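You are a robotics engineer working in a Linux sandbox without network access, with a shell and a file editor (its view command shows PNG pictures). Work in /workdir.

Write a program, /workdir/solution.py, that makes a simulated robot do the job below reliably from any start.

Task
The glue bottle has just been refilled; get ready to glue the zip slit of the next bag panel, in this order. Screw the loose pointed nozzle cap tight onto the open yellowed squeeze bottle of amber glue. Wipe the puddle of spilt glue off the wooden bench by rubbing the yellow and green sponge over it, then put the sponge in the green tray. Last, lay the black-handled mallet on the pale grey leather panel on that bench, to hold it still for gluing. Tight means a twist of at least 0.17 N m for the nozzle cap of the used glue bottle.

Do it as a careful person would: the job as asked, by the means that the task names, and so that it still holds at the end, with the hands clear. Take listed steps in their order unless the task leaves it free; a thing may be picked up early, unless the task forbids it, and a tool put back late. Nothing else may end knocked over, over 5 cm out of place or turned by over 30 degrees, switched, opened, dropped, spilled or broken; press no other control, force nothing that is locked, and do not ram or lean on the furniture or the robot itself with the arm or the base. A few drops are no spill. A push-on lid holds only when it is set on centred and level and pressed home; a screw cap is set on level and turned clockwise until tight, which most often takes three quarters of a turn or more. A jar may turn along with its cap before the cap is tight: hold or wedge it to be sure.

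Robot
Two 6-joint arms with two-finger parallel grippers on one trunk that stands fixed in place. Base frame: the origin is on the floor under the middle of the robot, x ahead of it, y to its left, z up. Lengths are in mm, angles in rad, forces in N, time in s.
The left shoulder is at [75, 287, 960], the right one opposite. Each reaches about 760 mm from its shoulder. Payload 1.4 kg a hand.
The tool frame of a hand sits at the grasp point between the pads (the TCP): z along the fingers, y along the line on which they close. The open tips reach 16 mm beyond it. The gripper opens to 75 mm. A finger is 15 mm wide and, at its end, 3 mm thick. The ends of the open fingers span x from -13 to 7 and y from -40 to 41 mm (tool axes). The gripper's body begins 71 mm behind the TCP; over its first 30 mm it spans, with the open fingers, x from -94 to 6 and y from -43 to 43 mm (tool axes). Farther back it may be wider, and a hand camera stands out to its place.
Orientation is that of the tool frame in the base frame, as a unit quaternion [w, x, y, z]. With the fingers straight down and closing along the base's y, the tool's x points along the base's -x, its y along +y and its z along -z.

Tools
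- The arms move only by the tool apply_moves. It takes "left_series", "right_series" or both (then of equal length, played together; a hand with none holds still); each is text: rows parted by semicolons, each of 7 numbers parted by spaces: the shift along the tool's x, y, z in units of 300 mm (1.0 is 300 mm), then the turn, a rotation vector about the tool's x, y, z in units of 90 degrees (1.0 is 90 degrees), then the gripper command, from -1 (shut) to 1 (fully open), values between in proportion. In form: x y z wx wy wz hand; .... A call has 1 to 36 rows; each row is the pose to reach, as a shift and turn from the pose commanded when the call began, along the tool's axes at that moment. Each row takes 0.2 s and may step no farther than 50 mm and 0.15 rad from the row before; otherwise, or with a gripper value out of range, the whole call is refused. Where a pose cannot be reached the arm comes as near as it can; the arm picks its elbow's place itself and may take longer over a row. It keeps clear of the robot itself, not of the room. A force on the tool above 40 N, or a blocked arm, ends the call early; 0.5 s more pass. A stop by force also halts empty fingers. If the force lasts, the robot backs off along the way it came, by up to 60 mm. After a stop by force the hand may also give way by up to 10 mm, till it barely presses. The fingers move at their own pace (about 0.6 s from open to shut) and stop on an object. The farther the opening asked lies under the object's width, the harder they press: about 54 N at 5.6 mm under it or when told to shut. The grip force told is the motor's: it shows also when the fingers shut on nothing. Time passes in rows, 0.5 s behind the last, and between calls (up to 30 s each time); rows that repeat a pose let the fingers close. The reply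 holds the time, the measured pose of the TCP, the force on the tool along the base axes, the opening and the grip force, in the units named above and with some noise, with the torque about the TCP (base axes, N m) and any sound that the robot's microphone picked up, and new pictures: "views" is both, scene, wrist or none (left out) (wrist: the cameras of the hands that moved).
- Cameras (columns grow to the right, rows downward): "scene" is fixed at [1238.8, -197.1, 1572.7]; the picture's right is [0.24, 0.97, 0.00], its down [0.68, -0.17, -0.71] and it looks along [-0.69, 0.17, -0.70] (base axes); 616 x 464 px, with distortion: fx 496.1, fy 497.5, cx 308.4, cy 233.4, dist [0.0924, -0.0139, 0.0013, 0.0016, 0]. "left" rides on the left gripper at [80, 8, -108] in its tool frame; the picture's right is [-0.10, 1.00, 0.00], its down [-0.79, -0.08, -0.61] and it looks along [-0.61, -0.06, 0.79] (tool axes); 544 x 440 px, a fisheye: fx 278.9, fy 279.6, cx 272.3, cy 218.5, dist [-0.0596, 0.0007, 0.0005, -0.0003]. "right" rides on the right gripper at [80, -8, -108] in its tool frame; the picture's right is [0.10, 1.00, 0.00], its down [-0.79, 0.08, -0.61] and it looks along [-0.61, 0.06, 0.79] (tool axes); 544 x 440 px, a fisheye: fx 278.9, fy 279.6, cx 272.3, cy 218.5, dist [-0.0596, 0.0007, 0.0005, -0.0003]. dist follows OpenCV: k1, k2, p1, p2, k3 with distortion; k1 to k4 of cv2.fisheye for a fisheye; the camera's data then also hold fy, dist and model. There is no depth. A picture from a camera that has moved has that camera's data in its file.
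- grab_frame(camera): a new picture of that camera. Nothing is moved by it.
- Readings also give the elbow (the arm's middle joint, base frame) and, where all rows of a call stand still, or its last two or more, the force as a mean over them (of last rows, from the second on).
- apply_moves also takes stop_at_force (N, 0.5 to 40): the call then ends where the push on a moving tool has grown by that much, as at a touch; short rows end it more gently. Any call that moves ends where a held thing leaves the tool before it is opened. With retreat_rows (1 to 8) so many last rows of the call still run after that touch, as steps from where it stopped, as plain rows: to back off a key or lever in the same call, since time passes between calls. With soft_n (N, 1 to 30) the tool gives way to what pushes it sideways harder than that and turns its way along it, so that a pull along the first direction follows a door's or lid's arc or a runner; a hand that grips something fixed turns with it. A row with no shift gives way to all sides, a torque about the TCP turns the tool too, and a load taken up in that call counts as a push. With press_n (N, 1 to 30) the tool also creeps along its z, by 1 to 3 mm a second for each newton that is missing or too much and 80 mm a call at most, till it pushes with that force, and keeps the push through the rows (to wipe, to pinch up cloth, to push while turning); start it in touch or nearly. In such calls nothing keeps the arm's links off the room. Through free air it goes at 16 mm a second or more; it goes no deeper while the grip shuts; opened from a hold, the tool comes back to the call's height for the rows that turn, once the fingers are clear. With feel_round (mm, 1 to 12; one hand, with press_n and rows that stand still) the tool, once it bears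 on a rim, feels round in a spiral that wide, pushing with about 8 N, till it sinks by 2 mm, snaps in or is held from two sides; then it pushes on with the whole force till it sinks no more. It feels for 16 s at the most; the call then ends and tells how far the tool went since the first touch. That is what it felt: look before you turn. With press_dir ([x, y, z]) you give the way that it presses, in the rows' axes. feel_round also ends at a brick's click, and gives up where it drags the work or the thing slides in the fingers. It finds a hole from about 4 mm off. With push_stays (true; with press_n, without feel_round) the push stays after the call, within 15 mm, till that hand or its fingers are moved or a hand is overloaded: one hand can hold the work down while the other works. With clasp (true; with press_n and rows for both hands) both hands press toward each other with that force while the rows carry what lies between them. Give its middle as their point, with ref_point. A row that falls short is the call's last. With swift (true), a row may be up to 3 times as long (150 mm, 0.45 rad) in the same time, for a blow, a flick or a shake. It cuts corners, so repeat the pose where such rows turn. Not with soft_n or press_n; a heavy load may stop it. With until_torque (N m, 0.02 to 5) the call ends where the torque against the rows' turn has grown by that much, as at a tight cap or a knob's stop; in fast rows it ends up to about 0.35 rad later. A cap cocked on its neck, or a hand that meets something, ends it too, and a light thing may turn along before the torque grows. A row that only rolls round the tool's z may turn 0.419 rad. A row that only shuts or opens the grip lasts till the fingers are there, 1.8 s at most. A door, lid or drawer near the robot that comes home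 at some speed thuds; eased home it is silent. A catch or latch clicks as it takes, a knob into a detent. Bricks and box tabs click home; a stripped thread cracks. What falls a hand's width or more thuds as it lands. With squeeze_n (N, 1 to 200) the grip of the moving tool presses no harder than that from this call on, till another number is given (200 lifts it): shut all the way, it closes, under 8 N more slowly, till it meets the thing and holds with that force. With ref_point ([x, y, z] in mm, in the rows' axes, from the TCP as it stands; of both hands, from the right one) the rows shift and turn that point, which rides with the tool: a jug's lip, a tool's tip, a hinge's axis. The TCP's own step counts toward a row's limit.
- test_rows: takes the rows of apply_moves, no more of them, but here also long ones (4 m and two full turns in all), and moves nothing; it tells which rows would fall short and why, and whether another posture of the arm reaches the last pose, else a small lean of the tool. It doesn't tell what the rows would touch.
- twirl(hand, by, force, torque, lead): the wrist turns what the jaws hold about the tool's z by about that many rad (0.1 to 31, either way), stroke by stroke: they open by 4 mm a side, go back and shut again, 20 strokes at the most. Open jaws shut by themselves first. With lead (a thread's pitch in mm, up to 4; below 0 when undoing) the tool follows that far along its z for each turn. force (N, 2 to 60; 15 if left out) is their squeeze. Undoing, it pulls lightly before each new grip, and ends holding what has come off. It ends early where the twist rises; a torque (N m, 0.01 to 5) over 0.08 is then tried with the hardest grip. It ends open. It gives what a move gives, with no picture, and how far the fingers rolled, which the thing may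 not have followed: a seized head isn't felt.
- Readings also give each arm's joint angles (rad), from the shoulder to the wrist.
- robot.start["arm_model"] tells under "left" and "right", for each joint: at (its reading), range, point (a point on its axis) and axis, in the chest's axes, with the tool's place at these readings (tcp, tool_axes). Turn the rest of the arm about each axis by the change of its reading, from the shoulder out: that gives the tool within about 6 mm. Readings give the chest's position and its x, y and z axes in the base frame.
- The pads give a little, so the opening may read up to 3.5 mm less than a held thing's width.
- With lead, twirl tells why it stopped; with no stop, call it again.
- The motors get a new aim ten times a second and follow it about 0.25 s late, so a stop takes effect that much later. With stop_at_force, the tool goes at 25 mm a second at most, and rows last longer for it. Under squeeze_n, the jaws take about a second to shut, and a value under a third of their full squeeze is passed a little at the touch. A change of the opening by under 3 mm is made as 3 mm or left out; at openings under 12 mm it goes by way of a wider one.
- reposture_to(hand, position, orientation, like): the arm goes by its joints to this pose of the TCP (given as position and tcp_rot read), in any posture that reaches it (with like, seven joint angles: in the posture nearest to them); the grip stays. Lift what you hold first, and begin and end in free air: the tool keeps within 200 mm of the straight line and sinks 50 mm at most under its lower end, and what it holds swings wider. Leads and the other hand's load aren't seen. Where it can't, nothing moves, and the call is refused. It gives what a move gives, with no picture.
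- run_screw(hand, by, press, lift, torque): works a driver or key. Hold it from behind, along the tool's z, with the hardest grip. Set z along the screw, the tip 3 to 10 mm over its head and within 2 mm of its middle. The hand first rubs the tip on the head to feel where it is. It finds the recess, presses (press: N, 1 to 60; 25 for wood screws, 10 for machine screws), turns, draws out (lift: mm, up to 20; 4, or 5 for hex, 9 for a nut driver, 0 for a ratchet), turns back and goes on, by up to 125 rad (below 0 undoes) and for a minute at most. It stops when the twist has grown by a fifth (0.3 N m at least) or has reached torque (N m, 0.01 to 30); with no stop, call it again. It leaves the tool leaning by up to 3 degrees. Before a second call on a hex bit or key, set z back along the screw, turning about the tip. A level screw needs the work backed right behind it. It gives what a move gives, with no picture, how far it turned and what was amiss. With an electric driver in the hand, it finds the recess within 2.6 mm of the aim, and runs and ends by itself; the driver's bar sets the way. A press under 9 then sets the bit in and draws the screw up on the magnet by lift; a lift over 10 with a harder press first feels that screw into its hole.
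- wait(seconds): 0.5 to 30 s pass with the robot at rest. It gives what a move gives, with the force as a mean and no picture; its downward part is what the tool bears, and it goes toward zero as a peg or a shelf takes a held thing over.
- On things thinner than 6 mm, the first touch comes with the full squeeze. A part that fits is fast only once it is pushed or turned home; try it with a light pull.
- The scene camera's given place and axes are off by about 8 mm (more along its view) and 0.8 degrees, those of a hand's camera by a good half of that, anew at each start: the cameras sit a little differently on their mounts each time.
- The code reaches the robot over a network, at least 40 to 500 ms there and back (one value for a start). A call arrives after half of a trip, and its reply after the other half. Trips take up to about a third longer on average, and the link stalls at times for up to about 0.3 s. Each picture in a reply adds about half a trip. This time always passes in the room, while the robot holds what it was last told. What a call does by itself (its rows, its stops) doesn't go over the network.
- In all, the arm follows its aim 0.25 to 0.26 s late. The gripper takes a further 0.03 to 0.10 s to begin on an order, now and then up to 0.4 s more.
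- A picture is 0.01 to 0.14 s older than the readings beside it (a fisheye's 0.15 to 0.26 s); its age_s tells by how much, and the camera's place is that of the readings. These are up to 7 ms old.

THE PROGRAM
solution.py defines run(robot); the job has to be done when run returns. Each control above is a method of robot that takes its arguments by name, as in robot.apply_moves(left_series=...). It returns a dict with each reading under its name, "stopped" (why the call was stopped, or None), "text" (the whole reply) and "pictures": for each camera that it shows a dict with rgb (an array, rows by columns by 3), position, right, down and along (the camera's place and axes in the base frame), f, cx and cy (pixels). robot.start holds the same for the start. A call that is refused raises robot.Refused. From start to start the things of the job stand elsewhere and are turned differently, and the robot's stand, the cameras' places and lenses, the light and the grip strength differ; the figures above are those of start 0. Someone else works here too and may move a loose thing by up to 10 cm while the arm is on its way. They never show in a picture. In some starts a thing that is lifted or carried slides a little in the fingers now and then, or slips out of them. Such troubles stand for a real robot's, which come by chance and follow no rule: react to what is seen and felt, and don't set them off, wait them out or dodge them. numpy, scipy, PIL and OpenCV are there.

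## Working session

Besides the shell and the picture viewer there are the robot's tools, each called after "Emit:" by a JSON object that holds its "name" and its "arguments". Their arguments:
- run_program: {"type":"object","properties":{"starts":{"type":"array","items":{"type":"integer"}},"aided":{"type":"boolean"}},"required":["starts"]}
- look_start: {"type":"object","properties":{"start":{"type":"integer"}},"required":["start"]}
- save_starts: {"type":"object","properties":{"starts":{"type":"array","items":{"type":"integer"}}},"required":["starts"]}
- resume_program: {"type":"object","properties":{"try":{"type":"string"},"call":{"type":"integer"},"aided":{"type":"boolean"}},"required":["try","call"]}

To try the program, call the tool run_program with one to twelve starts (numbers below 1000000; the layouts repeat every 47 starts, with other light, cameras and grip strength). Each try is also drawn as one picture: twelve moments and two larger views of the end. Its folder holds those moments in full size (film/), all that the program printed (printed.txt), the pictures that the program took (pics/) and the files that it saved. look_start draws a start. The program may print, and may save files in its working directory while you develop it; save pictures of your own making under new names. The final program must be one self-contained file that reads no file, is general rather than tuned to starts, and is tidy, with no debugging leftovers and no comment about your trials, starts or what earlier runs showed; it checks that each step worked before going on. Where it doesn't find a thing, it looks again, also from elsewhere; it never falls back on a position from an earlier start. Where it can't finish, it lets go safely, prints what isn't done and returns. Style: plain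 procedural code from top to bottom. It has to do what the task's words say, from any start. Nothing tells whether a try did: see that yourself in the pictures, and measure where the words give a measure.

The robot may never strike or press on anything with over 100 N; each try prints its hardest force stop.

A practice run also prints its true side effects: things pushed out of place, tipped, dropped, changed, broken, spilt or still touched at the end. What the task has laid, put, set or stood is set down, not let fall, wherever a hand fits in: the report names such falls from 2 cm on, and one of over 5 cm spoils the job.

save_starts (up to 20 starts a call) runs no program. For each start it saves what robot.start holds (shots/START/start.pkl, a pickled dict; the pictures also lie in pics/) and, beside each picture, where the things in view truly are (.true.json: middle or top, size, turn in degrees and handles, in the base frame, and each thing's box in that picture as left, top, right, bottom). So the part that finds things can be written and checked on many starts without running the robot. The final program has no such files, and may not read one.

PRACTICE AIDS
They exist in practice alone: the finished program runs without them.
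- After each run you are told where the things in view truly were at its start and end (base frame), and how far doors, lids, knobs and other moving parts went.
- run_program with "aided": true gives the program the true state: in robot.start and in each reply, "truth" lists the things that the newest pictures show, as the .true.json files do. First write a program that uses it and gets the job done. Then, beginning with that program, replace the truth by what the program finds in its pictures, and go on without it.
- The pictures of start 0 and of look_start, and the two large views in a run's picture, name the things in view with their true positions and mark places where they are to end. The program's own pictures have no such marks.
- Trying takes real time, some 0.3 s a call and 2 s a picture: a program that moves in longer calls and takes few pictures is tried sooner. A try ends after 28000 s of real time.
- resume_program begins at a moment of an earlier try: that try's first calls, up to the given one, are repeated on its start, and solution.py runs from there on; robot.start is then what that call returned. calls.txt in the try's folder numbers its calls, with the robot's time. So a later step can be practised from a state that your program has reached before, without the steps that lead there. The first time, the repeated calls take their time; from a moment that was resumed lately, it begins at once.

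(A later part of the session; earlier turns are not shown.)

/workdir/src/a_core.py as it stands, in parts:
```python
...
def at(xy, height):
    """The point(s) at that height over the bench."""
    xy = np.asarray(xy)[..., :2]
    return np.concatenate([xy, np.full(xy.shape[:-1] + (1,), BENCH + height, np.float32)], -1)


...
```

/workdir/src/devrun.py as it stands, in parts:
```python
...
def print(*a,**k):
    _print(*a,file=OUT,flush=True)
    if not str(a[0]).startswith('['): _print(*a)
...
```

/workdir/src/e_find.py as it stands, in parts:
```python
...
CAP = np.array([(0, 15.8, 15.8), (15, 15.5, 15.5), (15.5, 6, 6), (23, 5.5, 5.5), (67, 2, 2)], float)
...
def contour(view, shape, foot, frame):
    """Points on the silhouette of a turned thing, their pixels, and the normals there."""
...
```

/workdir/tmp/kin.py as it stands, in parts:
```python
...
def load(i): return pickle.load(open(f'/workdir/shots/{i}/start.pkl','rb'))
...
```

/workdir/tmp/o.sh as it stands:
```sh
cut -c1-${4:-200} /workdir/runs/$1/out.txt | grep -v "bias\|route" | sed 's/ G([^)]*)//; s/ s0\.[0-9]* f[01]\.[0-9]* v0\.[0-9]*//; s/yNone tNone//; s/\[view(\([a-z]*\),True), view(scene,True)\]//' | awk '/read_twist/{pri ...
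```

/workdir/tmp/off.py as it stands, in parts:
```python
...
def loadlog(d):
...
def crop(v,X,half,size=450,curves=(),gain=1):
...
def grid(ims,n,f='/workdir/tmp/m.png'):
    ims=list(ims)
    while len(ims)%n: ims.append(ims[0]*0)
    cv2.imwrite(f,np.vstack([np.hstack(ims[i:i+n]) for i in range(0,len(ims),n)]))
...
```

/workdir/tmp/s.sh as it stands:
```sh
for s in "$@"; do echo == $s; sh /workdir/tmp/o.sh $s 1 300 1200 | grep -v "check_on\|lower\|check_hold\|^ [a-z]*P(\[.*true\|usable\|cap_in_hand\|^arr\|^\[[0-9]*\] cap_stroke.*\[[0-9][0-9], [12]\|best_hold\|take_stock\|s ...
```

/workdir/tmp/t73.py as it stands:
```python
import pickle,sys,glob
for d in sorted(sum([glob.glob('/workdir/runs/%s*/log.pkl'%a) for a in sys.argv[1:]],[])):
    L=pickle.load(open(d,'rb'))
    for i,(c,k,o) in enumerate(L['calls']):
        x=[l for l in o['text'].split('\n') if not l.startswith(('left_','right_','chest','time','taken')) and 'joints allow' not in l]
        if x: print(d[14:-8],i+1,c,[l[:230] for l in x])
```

Emit:
{"name": "run_program", "arguments": {"starts": [307,308,312,313,314,315]}}

```text
start 307: the program ran to its end; ended at 444 s after 248 calls; force stops 0; side effects: none; picture: runs/035_start307/film.png
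truly, at the start (base frame, mm): used glue bottle middle [450.0, -206.0, 819.0], turned -178.0 degrees; sponge middle [417.0, 178.0, 776.0]; tray for finished tags top [570.0, 383.0, 763.0], turned 155.0 degrees; two-faced mallet middle [767.0, -346.0, 772.0], turned 112.0 degrees; top panel of the left pile middle [650.0, 14.0, 763.0], its own corners [[611.0, 128.0, 764.0], [549.0, -53.0, 762.0], [674.0, -96.0, 763.0], [736.0, 86.0, 762.0]], 100% lying open; nozzle cap of the used glue bottle middle [440.0, -310.0, 793.0], turned -90.0 degrees; glue brush middle [485.0, -726.0, 765.0], turned -87.0 degrees; lid of the glue pot middle [510.0, -800.0, 818.0], turned -90.0 degrees
truly, at the end (base frame, mm): used glue bottle middle [448.0, -209.0, 819.0], turned 178.0 degrees; sponge middle [570.0, 382.0, 780.0]; tray for finished tags top [570.0, 383.0, 763.0], turned 155.0 degrees; two-faced mallet middle [638.0, 50.0, 773.0], turned 160.0 degrees; top panel of the left pile middle [652.0, 12.0, 761.0], its own corners [[610.0, 126.0, 761.0], [552.0, -57.0, 761.0], [678.0, -97.0, 761.0], [736.0, 86.0, 761.0]], 100% lying open; nozzle cap of the used glue bottle middle [448.0, -209.0, 898.0], turned -160.0 degrees; tray for finished tags middle [570.0, 383.0, 772.0], turned 155.0 degrees; glue brush middle [485.0, -726.0, 765.0], turned -87.0 degrees; lid of the glue pot middle [510.0, -800.0, 818.0], turned -90.0 degrees; pencil middle [730.0, 410.0, 764.0], turned -80.0 degrees; glue pot middle [510.0, -800.0, 791.0], turned -90.0 degrees
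truly, parts that move: drying fan speed dial turns from 0 (shut) to 120 (open) degrees: 0 at the start, 0 to 0 on the way, 0 at the end; drying fan vanes turns from 0 (shut) to 180 (open) degrees: 0 at the start, 0 to 0 on the way, 0 at the end
Done: cap tight, spill wiped, sponge in the tray, mallet on the panel.

start 308: the program ran to its end; ended at 451 s after 267 calls; force stops 0; side effects: none; picture: runs/035_start308/film.png
truly, at the start (base frame, mm): used glue bottle middle [447.0, -160.0, 819.0], turned -156.0 degrees; sponge middle [418.0, 204.0, 776.0]; tray for finished tags top [513.0, 434.0, 763.0], turned -149.0 degrees; two-faced mallet middle [549.0, -395.0, 772.0], turned 11.0 degrees; top panel of the left pile middle [650.0, 64.0, 763.0], its own corners [[611.0, 178.0, 764.0], [549.0, -3.0, 762.0], [674.0, -46.0, 763.0], [736.0, 136.0, 762.0]], 100% lying open; nozzle cap of the used glue bottle middle [440.0, -260.0, 793.0], turned -90.0 degrees; glue brush middle [485.0, -676.0, 765.0], turned -87.0 degrees; lid of the glue pot middle [510.0, -750.0, 818.0], turned -90.0 degrees; tray for finished tags middle [513.0, 434.0, 772.0], turned -149.0 degrees; glue pot middle [510.0, -750.0, 791.0], turned -90.0 degrees
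truly, at the end (base frame, mm): used glue bottle middle [448.0, -161.0, 819.0], turned -159.0 degrees; sponge middle [511.0, 431.0, 780.0]; tray for finished tags top [513.0, 434.0, 763.0], turned -149.0 degrees; two-faced mallet middle [637.0, 87.0, 773.0], turned 161.0 degrees; top panel of the left pile middle [652.0, 65.0, 761.0], its own corners [[612.0, 180.0, 761.0], [550.0, -2.0, 761.0], [676.0, -45.0, 761.0], [738.0, 137.0, 761.0]], 100% lying open; tray for finished tags middle [513.0, 434.0, 772.0], turned -149.0 degrees; nozzle cap of the used glue bottle middle [448.0, -161.0, 898.0], turned -156.0 degrees; glue brush middle [485.0, -676.0, 765.0], turned -87.0 degrees; lid of the glue pot middle [510.0, -750.0, 818.0], turned -90.0 degrees; glue pot middle [510.0, -750.0, 791.0], turned -90.0 degrees; nozzle cap of the new glue bottle middle [650.0, -750.0, 898.0], turned -70.0 degrees; pencil middle [730.0, 460.0, 764.0], turned -80.0 degrees; crepe rubber block middle [690.0, -670.0, 769.0], turned -70.0 degrees; new glue bottle middle [650.0, -750.0, 819.0], turned -70.0 degrees; blunt bone folder middle [770.0, -529.0, 763.0], turned -78.0 degrees; steel star stamp middle [480.0, -819.0, 767.0], turned -90.0 degrees
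Done: cap tight, spill wiped, sponge in the tray, mallet on the panel.

start 312: the program ran to its end; ended at 641 s after 346 calls; force stops 0; side effects: none; picture: runs/035_start312/film.png
truly, at the start (base frame, mm): used glue bottle middle [478.0, -188.0, 819.0], turned 44.0 degrees; sponge middle [437.0, 171.0, 776.0]; tray for finished tags top [533.0, 389.0, 763.0], turned 58.0 degrees; two-faced mallet middle [567.0, -488.0, 772.0], turned 27.0 degrees; top panel of the left pile middle [600.0, 14.0, 763.0], its own corners [[561.0, 129.0, 764.0], [499.0, -53.0, 762.0], [624.0, -96.0, 763.0], [686.0, 86.0, 762.0]], 100% lying open; nozzle cap of the used glue bottle middle [390.0, -310.0, 793.0], turned -90.0 degrees; tray for finished tags middle [533.0, 389.0, 772.0], turned 58.0 degrees
truly, at the end (base frame, mm): used glue bottle middle [478.0, -191.0, 819.0], turned 33.0 degrees; sponge middle [531.0, 390.0, 780.0]; tray for finished tags top [533.0, 389.0, 763.0], turned 58.0 degrees; two-faced mallet middle [597.0, 48.0, 773.0], turned 160.0 degrees; top panel of the left pile middle [600.0, 14.0, 761.0], its own corners [[561.0, 129.0, 761.0], [499.0, -53.0, 761.0], [624.0, -96.0, 761.0], [686.0, 86.0, 761.0]], 100% lying open; tray for finished tags middle [533.0, 389.0, 772.0], turned 58.0 degrees; nozzle cap of the used glue bottle middle [478.0, -191.0, 898.0], turned -43.0 degrees; glue brush middle [435.0, -726.0, 765.0], turned -87.0 degrees; pencil middle [680.0, 410.0, 764.0], turned -80.0 degrees; lid of the glue pot middle [460.0, -800.0, 818.0], turned -90.0 degrees; blunt bone folder middle [720.0, -579.0, 763.0], turned -78.0 degrees; glue pot middle [460.0, -800.0, 791.0], turned -90.0 degrees; nozzle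 cap of the new glue bottle middle [600.0, -800.0, 898.0], turned -70.0 degrees; crepe rubber block middle [640.0, -720.0, 769.0], turned -70.0 degrees; pad of work tickets middle [730.0, 235.0, 763.0], turned -84.0 degrees; rubber stamp middle [770.0, 410.0, 799.0], turned -85.0 degrees
truly, parts that move: drying fan speed dial turns from 0 (shut) to 120 (open) degrees: 0 at the start, 0 to 0 on the way, 0 at the end; drying fan vanes turns from 0 (shut) to 180 (open) degrees: 0 at the start, 0 to 0 on the way, 0 at the end
the cap jammed too early and has been undone; trying again
Done: cap tight, spill wiped, sponge in the tray, mallet on the panel.

start 313: the program ran to its end; ended at 401 s after 239 calls; force stops 0; side effects: none; picture: runs/035_start313/film.png
truly, at the start (base frame, mm): used glue bottle middle [445.0, -218.0, 819.0], turned -140.0 degrees; sponge middle [488.0, 163.0, 776.0]; tray for finished tags top [448.0, 372.0, 763.0], turned 176.0 degrees; two-faced mallet middle [620.0, -314.0, 772.0], turned -21.0 degrees; top panel of the left pile middle [650.0, 14.0, 763.0], its own corners [[611.0, 128.0, 764.0], [549.0, -53.0, 762.0], [674.0, -96.0, 763.0], [736.0, 86.0, 762.0]], 100% lying open; nozzle cap of the used glue bottle middle [440.0, -310.0, 793.0], turned -90.0 degrees; tray for finished tags middle [448.0, 372.0, 772.0], turned 176.0 degrees; glue brush middle [485.0, -726.0, 765.0], turned -87.0 degrees
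truly, at the end (base frame, mm): used glue bottle middle [444.0, -219.0, 819.0], turned -142.0 degrees; sponge middle [446.0, 371.0, 780.0]; tray for finished tags top [448.0, 372.0, 763.0], turned 176.0 degrees; two-faced mallet middle [606.0, -13.0, 773.0], turned -28.0 degrees; top panel of the left pile middle [650.0, 17.0, 761.0], its own corners [[612.0, 132.0, 762.0], [548.0, -49.0, 761.0], [673.0, -93.0, 761.0], [737.0, 88.0, 761.0]], 100% lying open; tray for finished tags middle [448.0, 372.0, 772.0], turned 176.0 degrees; nozzle cap of the used glue bottle middle [444.0, -219.0, 898.0], turned -152.0 degrees; glue brush middle [485.0, -726.0, 765.0], turned -87.0 degrees; lid of the glue pot middle [510.0, -800.0, 818.0], turned -90.0 degrees; pencil middle [730.0, 410.0, 764.0], turned -80.0 degrees; glue pot middle [510.0, -800.0, 791.0], turned -90.0 degrees
Done: cap tight, spill wiped, sponge in the tray, mallet on the panel.

start 314: the program ran to its end; ended at 538 s after 316 calls; force stops 0; side effects: none; picture: runs/035_start314/film.png
truly, at the start (base frame, mm): used glue bottle middle [503.0, -184.0, 819.0], turned -44.0 degrees; sponge middle [468.0, 174.0, 776.0]; tray for finished tags top [569.0, 392.0, 763.0], turned -49.0 degrees; two-faced mallet middle [738.0, -367.0, 772.0], turned 78.0 degrees; top panel of the left pile middle [650.0, 64.0, 763.0], its own corners [[611.0, 178.0, 764.0], [549.0, -3.0, 762.0], [674.0, -46.0, 763.0], [736.0, 136.0, 762.0]], 100% lying open; nozzle cap of the used glue bottle middle [440.0, -260.0, 793.0], turned -90.0 degrees; glue brush middle [485.0, -676.0, 765.0], turned -87.0 degrees; lid of the glue pot middle [510.0, -750.0, 818.0], turned -90.0 degrees; glue pot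 middle [510.0, -750.0, 791.0], turned -90.0 degrees
truly, at the end (base frame, mm): used glue bottle middle [503.0, -185.0, 819.0], turned -45.0 degrees; sponge middle [566.0, 391.0, 780.0]; tray for finished tags top [569.0, 392.0, 763.0], turned -49.0 degrees; two-faced mallet middle [638.0, 99.0, 773.0], turned 161.0 degrees; top panel of the left pile middle [651.0, 64.0, 761.0], its own corners [[611.0, 179.0, 761.0], [549.0, -3.0, 761.0], [675.0, -46.0, 761.0], [737.0, 136.0, 761.0]], 100% lying open; tray for finished tags middle [569.0, 392.0, 772.0], turned -49.0 degrees; nozzle cap of the used glue bottle middle [503.0, -185.0, 898.0], turned -148.0 degrees; glue brush middle [485.0, -676.0, 765.0], turned -87.0 degrees; lid of the glue pot middle [510.0, -750.0, 818.0], turned -90.0 degrees; glue pot middle [510.0, -750.0, 791.0], turned -90.0 degrees; nozzle cap of the new glue bottle middle [650.0, -750.0, 898.0], turned -70.0 degrees; pencil middle [730.0, 460.0, 764.0], turned -80.0 degrees; crepe rubber block middle [690.0, -670.0, 769.0], turned -70.0 degrees; new glue bottle middle [650.0, -750.0, 819.0], turned -70.0 degrees; steel star stamp middle [480.0, -819.0, 767.0], turned -90.0 degrees; blunt bone folder middle [770.0, -529.0, 763.0], turned -78.0 degrees
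truly, parts that move: drying fan speed dial turns from 0 (shut) to 120 (open) degrees: 0 at the start, 0 to 0 on the way, 0 at the end
the right arm stopped: stopped in row 4 (right hand): the held thing left the tool; the commanded pose is now the measured one; trying again
Done: cap tight, spill wiped, sponge in the tray, mallet on the panel.

start 315: the program ran to its end; ended at 560 s after 281 calls; force stops 0; side effects: none; picture: runs/035_start315/film.png
truly, at the start (base frame, mm): used glue bottle middle [395.0, -95.0, 819.0], turned 97.0 degrees; sponge middle [490.0, 174.0, 776.0]; tray for finished tags top [520.0, 402.0, 763.0], turned 29.0 degrees; two-faced mallet middle [615.0, -320.0, 772.0], turned -5.0 degrees; top panel of the left pile middle [650.0, 14.0, 763.0], its own corners [[611.0, 128.0, 764.0], [549.0, -53.0, 762.0], [674.0, -96.0, 763.0], [736.0, 86.0, 762.0]], 100% lying open; nozzle cap of the used glue bottle middle [440.0, -310.0, 793.0], turned -90.0 degrees
truly, at the end (base frame, mm): used glue bottle middle [396.0, -98.0, 819.0], turned 98.0 degrees; sponge middle [518.0, 401.0, 780.0]; tray for finished tags top [520.0, 402.0, 763.0], turned 29.0 degrees; two-faced mallet middle [604.0, -15.0, 773.0], turned -27.0 degrees; top panel of the left pile middle [650.0, 14.0, 761.0], its own corners [[611.0, 129.0, 762.0], [548.0, -52.0, 761.0], [673.0, -95.0, 761.0], [736.0, 86.0, 761.0]], 100% lying open; tray for finished tags middle [520.0, 402.0, 772.0], turned 29.0 degrees; nozzle cap of the used glue bottle middle [396.0, -98.0, 898.0], turned -130.0 degrees; glue brush middle [485.0, -726.0, 765.0], turned -87.0 degrees; lid of the glue pot middle [510.0, -800.0, 818.0], turned -90.0 degrees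; pencil middle [730.0, 410.0, 764.0], turned -80.0 degrees; glue pot middle [510.0, -800.0, 791.0], turned -90.0 degrees; nozzle cap of the new glue bottle middle [650.0, -800.0, 898.0], turned -70.0 degrees
truly, parts that move: drying fan speed dial turns from 0 (shut) to 120 (open) degrees: 0 at the start, 0 to 0 on the way, 0 at the end
the right arm stopped: stopped in row 8 (right hand): the held thing left the tool; the commanded pose is now the measured one; trying again
Done: cap tight, spill wiped, sponge in the tray, mallet on the panel.
```

```bash
cd /workdir && python tmp/t73.py 035; sh tmp/s.sh 035_start312 035_start314 035_start315; sh tmp/s.sh 035_start307 035_start308 035_start313 | grep "^0\|^-0\|==\|glue_left\|stroke"
```

```text
035_start314 264 apply_moves ['heard: thud', 'stopped in row 4 (right hand): the held thing left the tool; the commanded pose is now the measured one']
035_start315 229 apply_moves ['stopped in row 8 (right hand): the held thing left the tool; the commanded pose is now the measured one']
== 035_start312
[43] find_neck  -> 4.14  
[54] cap_on_bottle  -> True P([ 481.2 -189.5] 0 b106) 
[54] centre_on_cap  -> 109.00 P([ 480.7 -189.3] 0 b106) 
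[59] cap_on_bottle  -> True P([ 480.7 -189.3] 0 b109) 
[59] centre_on_cap  -> 107.00 P([ 481.2 -190.3] 0 b109) 
[66] hold_bottle left right -> None tcp[ 470.6 -180.1   81.4] op64.2 F[0.2, -0.3, 2.9] 1.8s
[66] cap_stroke  -> [0, 0.30, 1.70]  
0.04 0.04 0.05 0.04 0.09 0.07 0.07 0.11 0.53 the cap jammed too early and has been undone; trying again
[134] cap_on_bottle  -> True None 
[139] cap_on_bottle  -> True P([ 480.9 -192.9] 0 b106) 
[139] centre_on_cap  -> 111.25 P([ 479.9 -192.1] 0 b106) 
[144] cap_on_bottle  -> True P([ 479.9 -192.1] 0 b111) 
[144] centre_on_cap  -> 108.75 P([ 481.4 -189.9] 0 b111) 
[151] hold_bottle left right -> None tcp[ 470.9 -181.3   85.1] op63.9 F[0.3, -2.0, 0.3] 1.9s
[151] cap_stroke  -> [0, 0.56, 1.96]  
0.04 0.04 0.04 0.03 0.08 0.05 0.04 0.08 0.05 0.03 0.10 0.10 0.08 0.06 0.09 0.08 0.02 0.09 0.08 0.07 0.07 0.08 0.04 0.07 0.04 0.06 0.07 0.06 0.09 0.10 0.09 0.06 0.06 0.09 0.06 0.08 0.11 0.05 0.17 0.25 0.26 0.28 0.31 0.31 0.34 0.33 0.37 0.35 0.46 [249] cap_on_bottle  -> True P([ 481.6 -192.8] 0 b111) 
[294] rub  -> None tcp[416.9   3.5  94.8] op30.9 F[3.8, -2.7, -0.2] 
[297] glue_left  -> []  
[313] sponge_in_tray  -> True  
[346] lay_mallet  -> None overhang -25 P([601.3  49. ] 71 b3)P([597.2  16.5] 71 b0) 13.0s
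Done: cap tight, spill wiped, sponge in the tray, mallet on the panel.
[346] cpu 52 pictures 58 time 641.4
== 035_start314
[43] find_neck  -> 2.97  
[54] cap_on_bottle  -> True P([ 508.9 -167.5] 0 b106) 
[54] centre_on_cap  -> 108.25 P([ 508.7 -167.7] 0 b106) 
[59] cap_on_bottle  -> True P([ 508.7 -167.7] 0 b108) 
[59] centre_on_cap  -> 110.00 P([ 510.2 -168.5] 0 b108) 
[66] hold_bottle left right -> None tcp[ 503.4 -156.1   84.1] op56.8 F[-3.0, 2.2, 2.7] 2.1s
[66] cap_stroke  -> [-22, -1.37, 0.52]  
0.03 0.02 0.05 0.05 0.04 0.11 0.12 0.07 0.03 0.06 0.08 0.05 0.07 0.05 0.05 0.10 0.03 0.08 0.06 0.12 0.07 0.08 0.02 0.06 0.11 0.03 0.08 0.07 0.08 0.11 0.12 0.32 0.34 0.41 [185] cap_on_bottle  -> True P([ 508.7 -169.4] 0 b108) 
[228] rub  -> None tcp[457.2  67.4  96.3] op32.2 F[5.0, -2.3, -0.8] 
[231] glue_left  -> []  
[247] sponge_in_tray  -> True  
[265] anchor right -> None adrift False 
the right arm stopped: stopped in row 4 (right hand): the held thing left the tool; the commanded pose is now the measured one; trying again
[284] cap_on_bottle  -> True None 
[] 5.7s
[316] lay_mallet  -> None overhang -19 P([634.4 119.7] 74 b3)P([639.9  86. ] 73 b0) 11.4s
Done: cap tight, spill wiped, sponge in the tray, mallet on the panel.
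[316] cpu 55 pictures 56 time 537.6
== 035_start315
[43] find_neck  -> 2.33  
[54] cap_on_bottle  -> True P([397.1 -98.8] 0 b106) 
[54] centre_on_cap  -> 107.75 P([396.8 -99.1] 0 b106) 
[59] cap_on_bottle  -> True P([396.8 -99.1] 0 b108) 
[59] centre_on_cap  -> 108.00 P([ 399.8 -100.3] 0 b108) 
[66] hold_bottle left right -> None tcp[389.2 -90.9  83.3] op58.5 F[0.0, 1.7, 1.1] 2.5s
[66] cap_stroke  -> [-11, -0.47, 0.92]  
0.03 0.02 0.04 0.05 0.04 0.09 0.09 0.03 0.05 0.05 0.05 0.09 0.04 0.08 0.07 0.04 0.05 0.09 0.04 0.06 0.10 0.04 0.06 0.05 0.26 0.22 0.26 0.29 0.38 [150] cap_on_bottle  -> True P([ 397.8 -101.2] 0 b108) 
[193] rub  -> None tcp[470.9   6.3  95.9] op31.6 F[3.6, -2.9, -1.0] 
[196] glue_left  -> arr19  
[212] sponge_in_tray  -> True  
[230] anchor right -> None adrift False 
the right arm stopped: stopped in row 8 (right hand): the held thing left the tool; the commanded pose is now the measured one; trying again
[249] cap_on_bottle  -> True None 
[281] lay_mallet  -> None overhang -16 P([605.3 -22.2] -117 b3)P([643.1   8.6] 70 b0) 11.4s
Done: cap tight, spill wiped, sponge in the tray, mallet on the panel.
[281] cpu 54 pictures 56 time 559.9
== 035_start307
[65] cap_stroke  -> [-11, -0.77, 1.05]  
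0.02 0.05 0.02 0.07 0.07 0.12 0.06 0.09 0.05 0.04 0.06 0.07 0.10 0.06 0.05 0.08 0.07 0.05 0.06 0.10 0.10 0.10 0.07 0.07 0.05 0.04 0.13 0.19 0.29 0.31 0.35 0.35 0.34 0.30 0.39 [154] cap_on_bottle  -> True P([ 454.5 -206.3] 0 b110) 
[200] glue_left  -> []  
== 035_start308
[65] cap_stroke  -> [-11, -0.77, 0.92]  
0.07 0.04 0.04 0.03 0.12 0.08 0.06 0.05 0.10 0.07 0.07 0.11 0.10 0.07 0.04 -0.01 0.07 0.10 0.08 0.10 0.06 0.05 0.10 0.08 0.06 0.22 0.26 0.23 0.31 0.35 0.36 0.39 [151] cap_on_bottle  -> True P([ 447.  -155.2] 0 b108) 
[197] glue_left  -> []  
== 035_start313
[65] cap_stroke  -> [-11, -0.67, 0.92]  
0.06 0.03 0.08 0.04 0.08 0.05 0.08 0.08 0.08 0.07 0.09 0.10 0.07 -0.02 0.08 0.06 0.08 0.09 0.07 0.09 0.06 0.11 0.06 0.10 0.22 0.39 [145] cap_on_bottle  -> True P([ 444.4 -222.5] 0 b109) 
[191] glue_left  -> []  
```

```bash
cd /workdir && sh tmp/o.sh 035_start312 8 44 220; python - <<'E'
import pickle
L=pickle.load(open('runs/035_start312/log.pkl','rb'))
for i in range(75,112):
    c,k,o=L['calls'][i]
    print(i+1,c,len(k.get('right_series','').split(';')),o['right_position'],o['right_opening'],o['right_wrist_force'],o['right_torque'],o['right_joint angles'][6],'L',o['left_position'],o['left_opening'],o['left_torque'])
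E
cat > tmp/t84.py <<'E'
exec(open('/workdir/tmp/off.py').read())
L=loadlog(sys.argv[1]); xy=np.array(eval(sys.argv[2])); ims=[]
for c in sys.argv[3:]:
    v=L['by'][int(c)]; far=np.linalg.norm(v.p-at(xy,120))
    ims.append(crop(v,at(xy,125),v.fx*60/far,320,[contour(v,CAP,at(xy,109),np.eye(3))[0]]))
grid(ims,4)
E
python tmp/t84.py 035_start312 "[481,-190]" 53 54 58 59 138 139 143 144
```

```text
[12] cap_stroke  -> [14, 2.00, 3.67]  
[16] check_on cap  -> 0.80 cap=0.87/0.76 bot=0.41/0.76 tra=0.67 pan=0.85 spo=0.88 mal=0.41/0.76 | cap:0.87/0.76 now P([ 392.7 -310.8] 0 b0) true  
[18] lower right P([ 392.7 -310.8] 0 b0) [55, 42] -> 39.70 tcp[ 386.6 -309.5   58.9] op45.9 F[1.2, 0.2, 0.8]  
[20] check_on cap  -> 0.20 cap=0.85/0.75 bot=0.39/0.78 tra=0.67 pan=0.84 spo=0.88 mal=0.39/0.72 | cap:0.85/0.75 now P([ 392.6 -311. ] 0 b0) true  
[26] lower right P([ 392.6 -311. ] 0 b0) [30, 20, 10, 0] -> -1.00 tcp[ 386.3 -310.7   18.2] op45.9 F[-2.5, 0.2, 2.9]  
[27] shut_on right -> None tcp[ 386.1 -311.    18.3] op30.6 F[-2.7, 0.3, 1.8]  
[28] cap_in_hand  -> [-2.   0.2 19.3] None 
[29] cap_stroke  -> [14, 2.00, 3.67]  
[31] check_hold right -> None tcp[ 484.7 -196.9  161.9] op30.6 F[0.4, 0.2, 2.4] 
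[33] check_on bottle  -> 0.07 bot=0.33/0.67 tra=0.62 pan=0.89 spo=0.87 mal=0.38/0.78 | bot:0.41/0.68 now P([ 481.3 -188.9] 0 b0) true  
[33] cap_stroke  -> [14, 2.00, 3.67]  
[35] lower right P([ 481.3 -188.9] 117 b106) [30, 26] -> 25.66 tcp[ 484.6 -195.2  150. ] op30.6 F[4.6, -0.4, 0.4]  
[36] check_hold right -> None tcp[ 484.2 -195.5  149.3] op30.6 F[4.6, -0.4, 0.4] 
[36] cap_in_hand  -> [-2.1  0.3 19.4] None 
[36] cap_stroke  -> [14, 2.00, 3.67]  
[36] cap_stroke  -> [14, 2.00, 3.67]  
[43] lower right P([ 481.4 -189. ] 117 b106) [22, 18, 15, 2] -> 4.14 tcp[ 483.8 -195.3  128.5] op30.6 F[-3.7, -1.1, 2.6]  
[43] find_neck  -> 4.14  
[44] check_hold right -> None tcp[ 483.8 -195.3  128.5] op30.6 F[-3.7, -1.1, 2.6] 
[44] cap_in_hand  -> [-2.1  0.3 19.4] None 
[48] let_go right P([ 481.4 -189. ] 0 b106) -> None tcp[ 478.9 -182.1  127.4] op46.5 F[4.3, 0.0, -0.3] 
[51] best_hold  ->  
[54] check_on bottle  -> 0.56 bot=0.33/0.70 tra=0.67 pan=0.88 spo=0.88 mal=0.42/0.74 | bot:0.33/0.70 now P([ 481.2 -189.5] 0 b0) true  
[54] cap_on_bottle  -> True P([ 481.2 -189.5] 0 b106) 
[54] centre_on_cap  -> 109.00 P([ 480.7 -189.3] 0 b106) 
[57] lower left P([ 480.7 -189.3] 0 b0) [55, 42] -> 41.30 tcp[ 455.7 -162.2  124.4] op75.0 F[-2.0, 2.3, 2.1]  
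[59] cap_on_bottle  -> True P([ 480.7 -189.3] 0 b109) 
[59] centre_on_cap  -> 107.00 P([ 481.2 -190.3] 0 b109) 
[65] lower left P([ 481.2 -190.3] 0 b0) [30, 20, 12, 0] -> -1.66 tcp[ 471.  -179.7   81.5] op75.0 F[-0.6, -0.6, 2.4]  
[66] hold_bottle left right -> None tcp[ 470.6 -180.1   81.4] op64.2 F[0.2, -0.3, 2.9] 1.8s
[66] cap_stroke  -> [0, 0.30, 1.70]  
[76] lower right P([ 480.8 -189.2] 17 b106) [34, 24, 14, 0] -> 1.54 tcp[ 478.7 -189.9  125.5] op46.5 F[4.0, 0.0, 0.7]  
0.04 0.04 0.05 0.04 0.09 0.07 0.07 0.11 0.53 the cap jammed too early and has been undone; trying again
[134] cap_on_bottle  -> True None 
[134] take_stock  -> None bottleP([ 480.2 -192.4] 0 b0) true 
 trayP([536.5 391.2] 58 b0) true 
 panelP([597.2  16.5] 71 b0) true 
76 apply_moves 2 [474.0, -189.0, 883.2] 46.5 [4.0, 0.0, 0.7] [-0.06, 0.02, 0.02] -0.056 L [467.2, -181.0, 848.8] 64.2 [0.02, 0.0, 0.01]
77 apply_moves 5 [471.8, -187.2, 879.1] 46.5 [3.9, 1.4, -0.1] [-0.01, 0.02, 0.04] 0.337 L [467.3, -180.9, 848.6] 64.2 [0.1, 0.02, -0.01]
78 apply_moves 5 [472.5, -185.9, 879.1] 46.5 [4.8, 1.6, 0.4] [0.02, 0.0, 0.04] 0.726 L [467.9, -180.4, 848.8] 64.2 [0.01, -0.02, -0.01]
79 apply_moves 5 [471.8, -184.6, 880.3] 46.5 [0.0, 1.2, -1.5] [0.02, -0.01, 0.05] 1.131 L [468.1, -180.3, 848.7] 64.2 [-0.01, -0.02, 0.01]
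80 apply_moves 5 [472.4, -183.7, 879.9] 46.5 [5.9, 1.1, -0.2] [-0.01, 0.05, 0.04] 1.552 L [467.8, -180.5, 848.8] 64.2 [0.04, 0.01, 0.07]
81 apply_moves 2 [472.0, -183.8, 879.9] 46.5 [-1.1, 0.4, -1.1] [0.0, 0.0, -0.02] 1.55 L [467.9, -180.5, 848.8] 64.2 [0.06, 0.02, 0.02]
82 apply_moves 4 [473.1, -183.8, 881.3] 40.5 [0.3, 0.0, -2.2] [-0.01, 0.01, 0.0] 1.548 L [468.2, -180.2, 848.9] 64.2 [0.07, -0.01, 0.04]
83 apply_moves 17 [473.2, -190.0, 882.9] 40.5 [-0.9, -0.7, -0.2] [0.0, 0.02, -0.02] -0.052 L [467.3, -181.0, 848.7] 64.2 [0.05, -0.02, 0.01]
84 apply_moves 2 [471.5, -190.4, 878.4] 40.5 [-6.1, -2.7, -1.4] [0.04, 0.0, -0.02] -0.054 L [467.9, -180.6, 848.9] 64.2 [0.1, 0.05, 0.02]
85 apply_moves 4 [471.1, -189.7, 878.0] 30.3 [-6.8, -2.4, -0.1] [0.05, -0.02, -0.06] -0.052 L [468.7, -179.8, 848.9] 64.2 [-0.01, 0.01, 0.05]
86 apply_moves 2 [472.1, -190.4, 878.0] 30.3 [5.7, 1.7, 3.7] [0.06, -0.03, 0.09] 0.03 L [468.8, -179.8, 849.1] 64.2 [-0.05, -0.11, 0.02]
87 apply_moves 3 [471.9, -189.3, 877.9] 30.3 [2.3, 0.3, 3.2] [0.07, -0.09, 0.07] 0.213 L [467.4, -181.1, 848.8] 64.2 [0.01, 0.1, -0.02]
88 apply_moves 4 [471.9, -187.9, 877.9] 30.3 [5.1, 1.4, 4.6] [-0.04, 0.02, 0.07] 0.492 L [467.6, -180.9, 848.7] 64.2 [0.09, 0.01, -0.07]
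89 apply_moves 4 [472.3, -186.3, 877.7] 30.3 [2.9, 0.3, 3.1] [0.08, -0.04, 0.11] 0.771 L [467.8, -180.6, 848.6] 64.2 [0.07, 0.1, -0.03]
90 apply_moves 4 [472.1, -186.6, 877.9] 30.3 [5.4, 0.8, 4.8] [0.15, -0.01, 0.53] 1.004 L [466.3, -181.7, 848.7] 64.2 [0.05, 0.03, -0.39]
91 apply_moves 2 [471.4, -186.2, 878.8] 30.3 [5.7, 0.3, -0.3] [0.1, 0.03, 0.47] 1.014 L [465.9, -182.1, 848.9] 64.2 [0.05, 0.03, -0.37]
92 apply_moves 4 [471.3, -185.4, 878.8] 40.2 [3.3, 0.1, -0.7] [0.03, -0.05, 0.1] 1.054 L [466.5, -181.6, 848.8] 64.2 [0.04, -0.02, -0.11]
93 apply_moves 6 [472.3, -183.8, 879.7] 40.2 [2.1, 1.5, -0.5] [-0.04, 0.0, 0.0] 1.552 L [466.6, -181.5, 848.8] 64.2 [0.08, 0.0, -0.06]
94 apply_moves 2 [473.4, -185.1, 881.0] 40.2 [5.5, 1.2, 0.2] [0.01, 0.01, 0.01] 1.548 L [466.6, -181.5, 848.8] 64.2 [0.08, 0.01, -0.06]
95 apply_moves 4 [474.8, -185.5, 881.1] 30.6 [0.5, 0.4, -0.3] [0.04, -0.07, -0.01] 1.548 L [466.3, -181.8, 848.9] 64.2 [0.04, -0.01, -0.08]
96 apply_moves 17 [471.9, -190.7, 881.4] 30.6 [3.2, 0.6, 0.5] [0.01, 0.04, -0.05] -0.045 L [466.8, -181.3, 848.6] 64.2 [0.05, 0.05, -0.04]
97 apply_moves 2 [471.9, -190.9, 881.3] 30.6 [-1.3, -1.2, -0.8] [0.06, 0.03, -0.08] -0.049 L [466.8, -181.3, 848.6] 64.2 [0.02, 0.04, -0.04]
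98 apply_moves 4 [471.9, -190.8, 881.3] 40.5 [-0.9, -1.7, -0.4] [-0.01, 0.05, -0.03] -0.047 L [466.8, -181.3, 848.6] 64.2 [0.02, 0.0, -0.05]
99 apply_moves 17 [472.5, -183.8, 879.9] 40.5 [6.2, 0.6, -0.6] [-0.03, 0.06, 0.03] 1.552 L [466.9, -181.3, 848.6] 64.2 [0.02, 0.0, -0.04]
100 apply_moves 2 [473.1, -185.2, 880.0] 40.5 [2.9, 2.0, -1.5] [-0.01, 0.01, -0.01] 1.546 L [466.9, -181.3, 848.6] 64.2 [0.04, 0.02, -0.04]
101 apply_moves 4 [475.0, -185.3, 880.1] 30.3 [3.5, 1.7, 0.7] [-0.01, -0.01, 0.0] 1.546 L [466.5, -181.6, 848.6] 64.2 [0.07, -0.02, -0.01]
102 apply_moves 17 [471.2, -191.3, 880.6] 30.3 [-2.4, -1.6, -0.4] [0.06, 0.0, -0.06] -0.047 L [467.0, -181.4, 848.7] 64.2 [0.0, 0.05, 0.01]
103 apply_moves 2 [471.3, -191.4, 880.8] 30.3 [-0.8, -1.3, -0.2] [0.07, 0.08, -0.1] -0.049 L [467.0, -181.3, 848.7] 64.2 [0.02, 0.05, -0.03]
104 apply_moves 4 [471.4, -191.4, 880.9] 40.2 [-1.4, -0.3, -1.1] [0.03, 0.04, -0.07] -0.052 L [467.0, -181.3, 848.7] 64.2 [0.01, 0.02, -0.01]
105 apply_moves 17 [472.1, -182.9, 879.7] 40.2 [3.8, 0.9, 0.7] [0.0, 0.05, 0.04] 1.552 L [467.1, -181.3, 848.7] 64.2 [0.02, 0.0, 0.02]
106 apply_moves 2 [473.2, -185.3, 880.5] 40.2 [3.4, 1.1, -0.4] [0.0, 0.02, 0.0] 1.552 L [467.1, -181.3, 848.7] 64.2 [0.0, 0.05, 0.01]
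107 apply_moves 4 [474.8, -185.1, 881.1] 30.0 [4.6, 2.4, -0.3] [-0.06, 0.05, -0.01] 1.55 L [466.0, -182.5, 849.0] 64.2 [-0.03, -0.09, -0.05]
108 apply_moves 17 [471.3, -191.2, 880.7] 30.0 [-1.3, 0.3, 0.8] [0.05, 0.03, -0.05] -0.052 L [467.4, -180.9, 848.7] 64.2 [0.04, -0.01, 0.05]
109 apply_moves 2 [471.6, -191.3, 881.0] 30.0 [3.1, 1.3, -0.4] [0.01, 0.06, -0.03] -0.054 L [467.4, -181.0, 848.8] 64.2 [0.08, 0.04, 0.06]
110 apply_moves 4 [471.4, -191.0, 881.0] 39.9 [-1.6, 0.8, -1.0] [-0.01, 0.03, -0.04] -0.054 L [467.4, -181.0, 848.8] 64.2 [0.07, 0.0, 0.04]
111 apply_moves 17 [472.5, -184.0, 879.8] 39.9 [4.3, 0.9, -0.1] [0.04, -0.01, 0.07] 1.546 L [467.5, -181.0, 848.8] 64.2 [0.1, -0.01, 0.01]
112 apply_moves 2 [473.8, -184.0, 880.7] 39.9 [3.2, 1.1, -1.7] [-0.01, 0.0, 0.03] 1.553 L [467.5, -180.9, 848.8] 64.2 [0.06, 0.01, 0.03]
```

View /workdir/tmp/m.png

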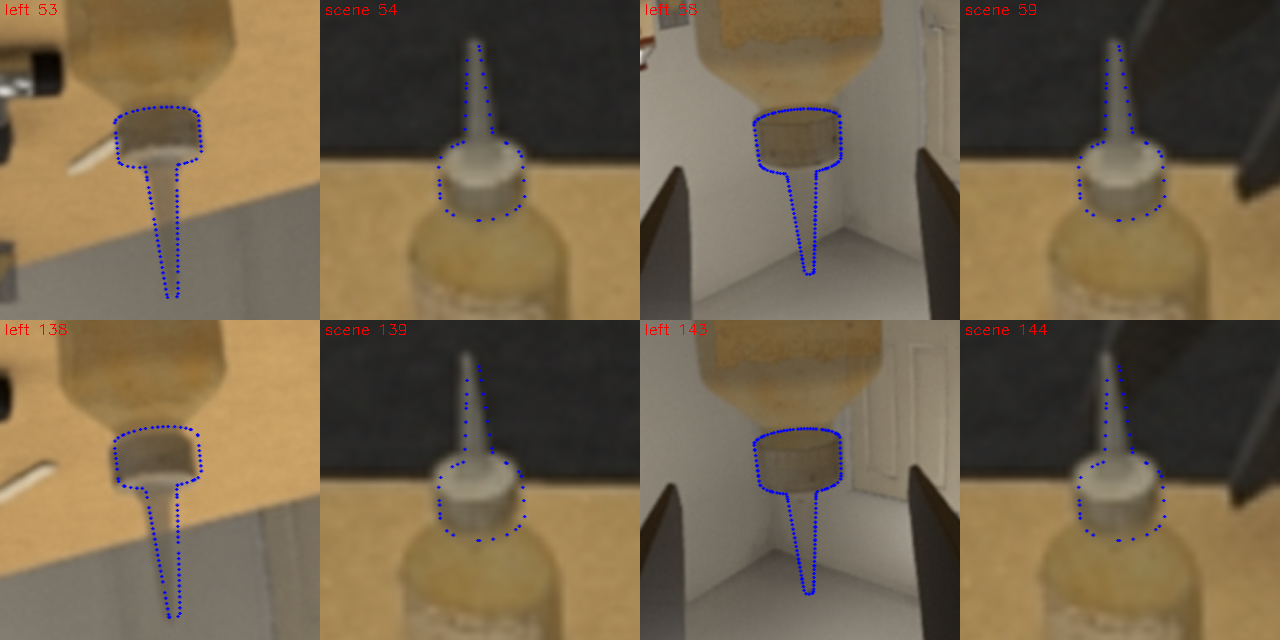

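```bash
cd /workdir && cat > tmp/t85.py <<'E'
import pickle,sys,glob,re,numpy as np
from scipy.spatial.transform import Rotation
def pose(o,n='right'):
    w,x,y,z=o[n+'_tcp_rot']; return np.array(o[n+'_position']),Rotation.from_quat([x,y,z,w]).as_matrix()
def yaw(o):
    R=pose(o)[1]; return np.arctan2(R[1,1],R[0,1])
tips=np.array([(x,y,16) for x in(-13,7) for y in(-15.5,15.5)])
for d in sorted(sum([glob.glob('/workdir/runs/%s*/out.txt'%a) for a in sys.argv[1:]],[])):
    T=open(d).read(); C=pickle.load(open(d[:-7]+'log.pkl','rb'))['calls']
    neck=[int(a) for a in re.findall(r'\[(\d+)\] find_neck',T)]
    if not neck: continue
    low=[(int(a),float(b)) for a,b in re.findall(r'\[(\d+)\] lower right .*\[34, 24.*tcp\[ *[-\d.]+ +[-\d.]+ +([-\d.]+)',T)]
    tw=[int(a) for a in re.findall(r'\[(\d+)\] read_twist',T)]
    if not tw: continue
    tot=0; zs=[]; prev=None; dz=None
    for i in range(neck[-1]-1,tw[-1]):
        o=C[i][2]
        if 'right_opening' not in o: continue
        for a,b in low:
            if a==i+1: dz=b+760-o['right_position'][2]
        if prev and o['right_opening']<34 and prev['right_opening']<34: tot-=(yaw(o)-yaw(prev)+np.pi)%(2*np.pi)-np.pi
        if prev and dz is not None and o['right_opening']<34<prev['right_opening']:
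            p,R=pose(o); zs.append((tips@R.T+p)[:,2].min()+dz-760)
        prev=o
    print(d.split('/')[-2],'turns %.2f'%(tot/2/np.pi),'lean',re.findall(r'hold_bottle.*\n.*cap_stroke  -> \[([-\d]+)',T),'tips',' '.join('%.0f'%z for z in zs))
E
python tmp/t85.py 02[5-9] 03[2-9]
```

```text
Traceback (most recent call last):
  File "/workdir/tmp/t85.py", line 9, in <module>
    T=open(d).read(); C=pickle.load(open(d[:-7]+'log.pkl','rb'))['calls']
                                    ~~~~^^^^^^^^^^^^^^^^^^^^^^^
FileNotFoundError: [Errno 2] No such file or directory: '/workdir/runs/025_start0/log.pkl'
```

```bash
cd /workdir && ls runs/02[5-9]*/log.pkl | wc -l; python tmp/t85.py 02[7-9] 03[2-9]
```

```text
25
027_start141 turns 1.50 lean [] tips 
027_start143 turns 1.49 lean [] tips 
027_start146 turns 0.49 lean [] tips 
027_start147 turns 1.48 lean [] tips 
027_start151 turns 1.47 lean [] tips 
027_start163 turns 1.48 lean [] tips 
028_start188 turns 1.50 lean [] tips 
028_start194 turns 1.49 lean [] tips 
028_start198 turns 1.47 lean [] tips 
028_start210 turns 1.51 lean [] tips 
028_start215 turns 1.48 lean [] tips 
028_start217 turns 1.50 lean [] tips 
029_start246 turns 1.49 lean [] tips 
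029_start257 turns 1.49 lean [] tips 
029_start262 turns 1.48 lean [] tips 
029_start263 turns 1.52 lean [] tips 
029_start281 turns 1.56 lean [] tips 
032_start294 turns 0.50 lean [] tips 
032_start295 turns 0.50 lean [] tips 
032_start296 turns -0.49 lean [] tips 
032_start302 turns 0.49 lean [] tips 
032_start303 turns 0.49 lean [] tips 
032_start320 turns -0.08 lean [] tips 
033_start297 turns 0.50 lean ['-11'] tips 109 107 108 108 108
033_start329 turns 1.54 lean ['40'] tips 107 106 108 106 106 108 106 108 108
033_start343 turns 0.50 lean ['0'] tips 107 107 107 107 108 107 108 107
033_start356 turns 1.48 lean ['40'] tips 107 108 107 108 108 107 108 108 107 107 104 107
033_start367 turns 0.50 lean ['-11'] tips 109 108 108 109 108 109
033_start375 turns 1.51 lean ['40'] tips 106 107 106 106 106 107 107 107 106 107 107
034_start298 turns 0.51 lean ['-11'] tips 108 108 108 108 108 108 108
034_start299 turns 0.49 lean ['-11'] tips 109 106 107 107 107 109 107 106 108 108 108 108
034_start300 turns 0.50 lean ['-11'] tips 109 106 106 107 106 107
034_start301 turns 0.50 lean ['-11'] tips 107 106 106 108 107 108 108
034_start305 turns 0.50 lean ['0'] tips 107 107 107 107 107 107 107 107 106 107
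034_start306 turns 0.52 lean ['-11'] tips 107 108 108 107 106 106 107 107
035_start307 turns 0.52 lean ['-11'] tips 107 107 107 107 107 107 108
035_start308 turns 0.51 lean ['-11'] tips 106 108 106 108 106 108 108
035_start312 turns 0.19 lean ['0', '0'] tips 104 107 106 107 107 107 110 107 106 106 106
035_start313 turns 0.49 lean ['-11'] tips 107 107 107 107 108 107 107
035_start314 turns 1.51 lean ['-22'] tips 107 107 107 107 108 108 108 106 106 108 108 107 107
035_start315 turns 0.50 lean ['-11'] tips 108 108 108 109 109 105 108
```

```bash
cd /workdir && cat > solution.py <<'E'
import numpy as np
def run(robot):
    def mv(z,a,g,n=3,**k):
        o=robot.apply_moves(right_series='; '.join('0 0 %.5f 0 0 %.5f %.3f'%(z/300*i/n,a/(np.pi/2)*i/n,g) for i in range(1,n+1)),**k)
        print(o['right_position'],o['right_opening'],o['right_torque'],o['right_joint angles'][6],o['left_torque'],o['stopped'])
    mv(0,0,0.1,4); mv(-12,0,0.1); mv(0,0,-1,4,squeeze_n=60); mv(4,0,-1)
    for k in range(6): mv(0,0.12,-1,2)
E
```

```text
(no output)
```

Emit:
{"name": "resume_program", "arguments": {"try": "035_start312", "call": 89}}

```text
start 312: the program ran to its end; ended at 170 s after 10 calls; force stops 0; side effects: glue bottle is still touched; glue bottle nozzle is still touched; sponge was laid on the spill, not wiped over it; picture: runs/036_start312/film.png
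truly, at the start (base frame, mm): used glue bottle middle [478.0, -188.0, 819.0], turned 44.0 degrees; sponge middle [437.0, 171.0, 776.0]; tray for finished tags top [533.0, 389.0, 763.0], turned 58.0 degrees; two-faced mallet middle [567.0, -488.0, 772.0], turned 27.0 degrees; top panel of the left pile middle [600.0, 14.0, 763.0], its own corners [[561.0, 129.0, 764.0], [499.0, -53.0, 762.0], [624.0, -96.0, 763.0], [686.0, 86.0, 762.0]], 100% lying open; nozzle cap of the used glue bottle middle [390.0, -310.0, 793.0], turned -90.0 degrees; tray for finished tags middle [533.0, 389.0, 772.0], turned 58.0 degrees
truly, at the end (base frame, mm): used glue bottle middle [476.0, -191.0, 819.0], turned 43.0 degrees; sponge middle [437.0, 171.0, 776.0]; tray for finished tags top [533.0, 389.0, 763.0], turned 58.0 degrees; two-faced mallet middle [567.0, -488.0, 772.0], turned 27.0 degrees; top panel of the left pile middle [600.0, 14.0, 763.0], its own corners [[561.0, 129.0, 764.0], [499.0, -53.0, 762.0], [624.0, -96.0, 763.0], [686.0, 86.0, 762.0]], 100% lying open; nozzle cap of the used glue bottle middle [475.0, -191.0, 901.0], turned 111.0 degrees
[470.5, -187.6, 874.5] 41.4 [0.05, -0.01, 0.05] 0.771 [0.09, 0.09, -0.03] None
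[467.9, -188.1, 880.9] 41.4 [0.04, -0.05, 0.02] 0.773 [0.11, 0.08, -0.01] None
[468.9, -187.0, 880.6] 30.3 [0.03, -0.03, 0.06] 0.778 [0.09, 0.07, 0.03] None
[469.3, -186.8, 880.3] 30.3 [-0.05, 0.02, 0.04] 0.778 [0.02, 0.01, -0.1] None
[470.2, -186.0, 880.2] 30.3 [-0.03, -0.11, 0.12] 0.88 [0.05, 0.1, -0.08] None
[470.6, -185.5, 880.1] 30.3 [-0.07, -0.06, 0.08] 1.0 [0.0, -0.16, 0.02] None
[471.1, -184.8, 880.1] 30.3 [-0.09, -0.05, 0.08] 1.117 [0.09, -0.03, -0.01] None
[471.9, -184.2, 880.2] 30.3 [-0.16, 0.12, 0.11] 1.229 [0.05, -0.08, 0.03] None
[472.8, -183.8, 879.9] 30.3 [0.04, -0.13, 0.06] 1.347 [0.07, 0.04, -0.05] None
[472.9, -183.9, 879.8] 30.3 [-0.02, 0.01, 0.09] 1.47 [0.05, 0.03, -0.01] None
```

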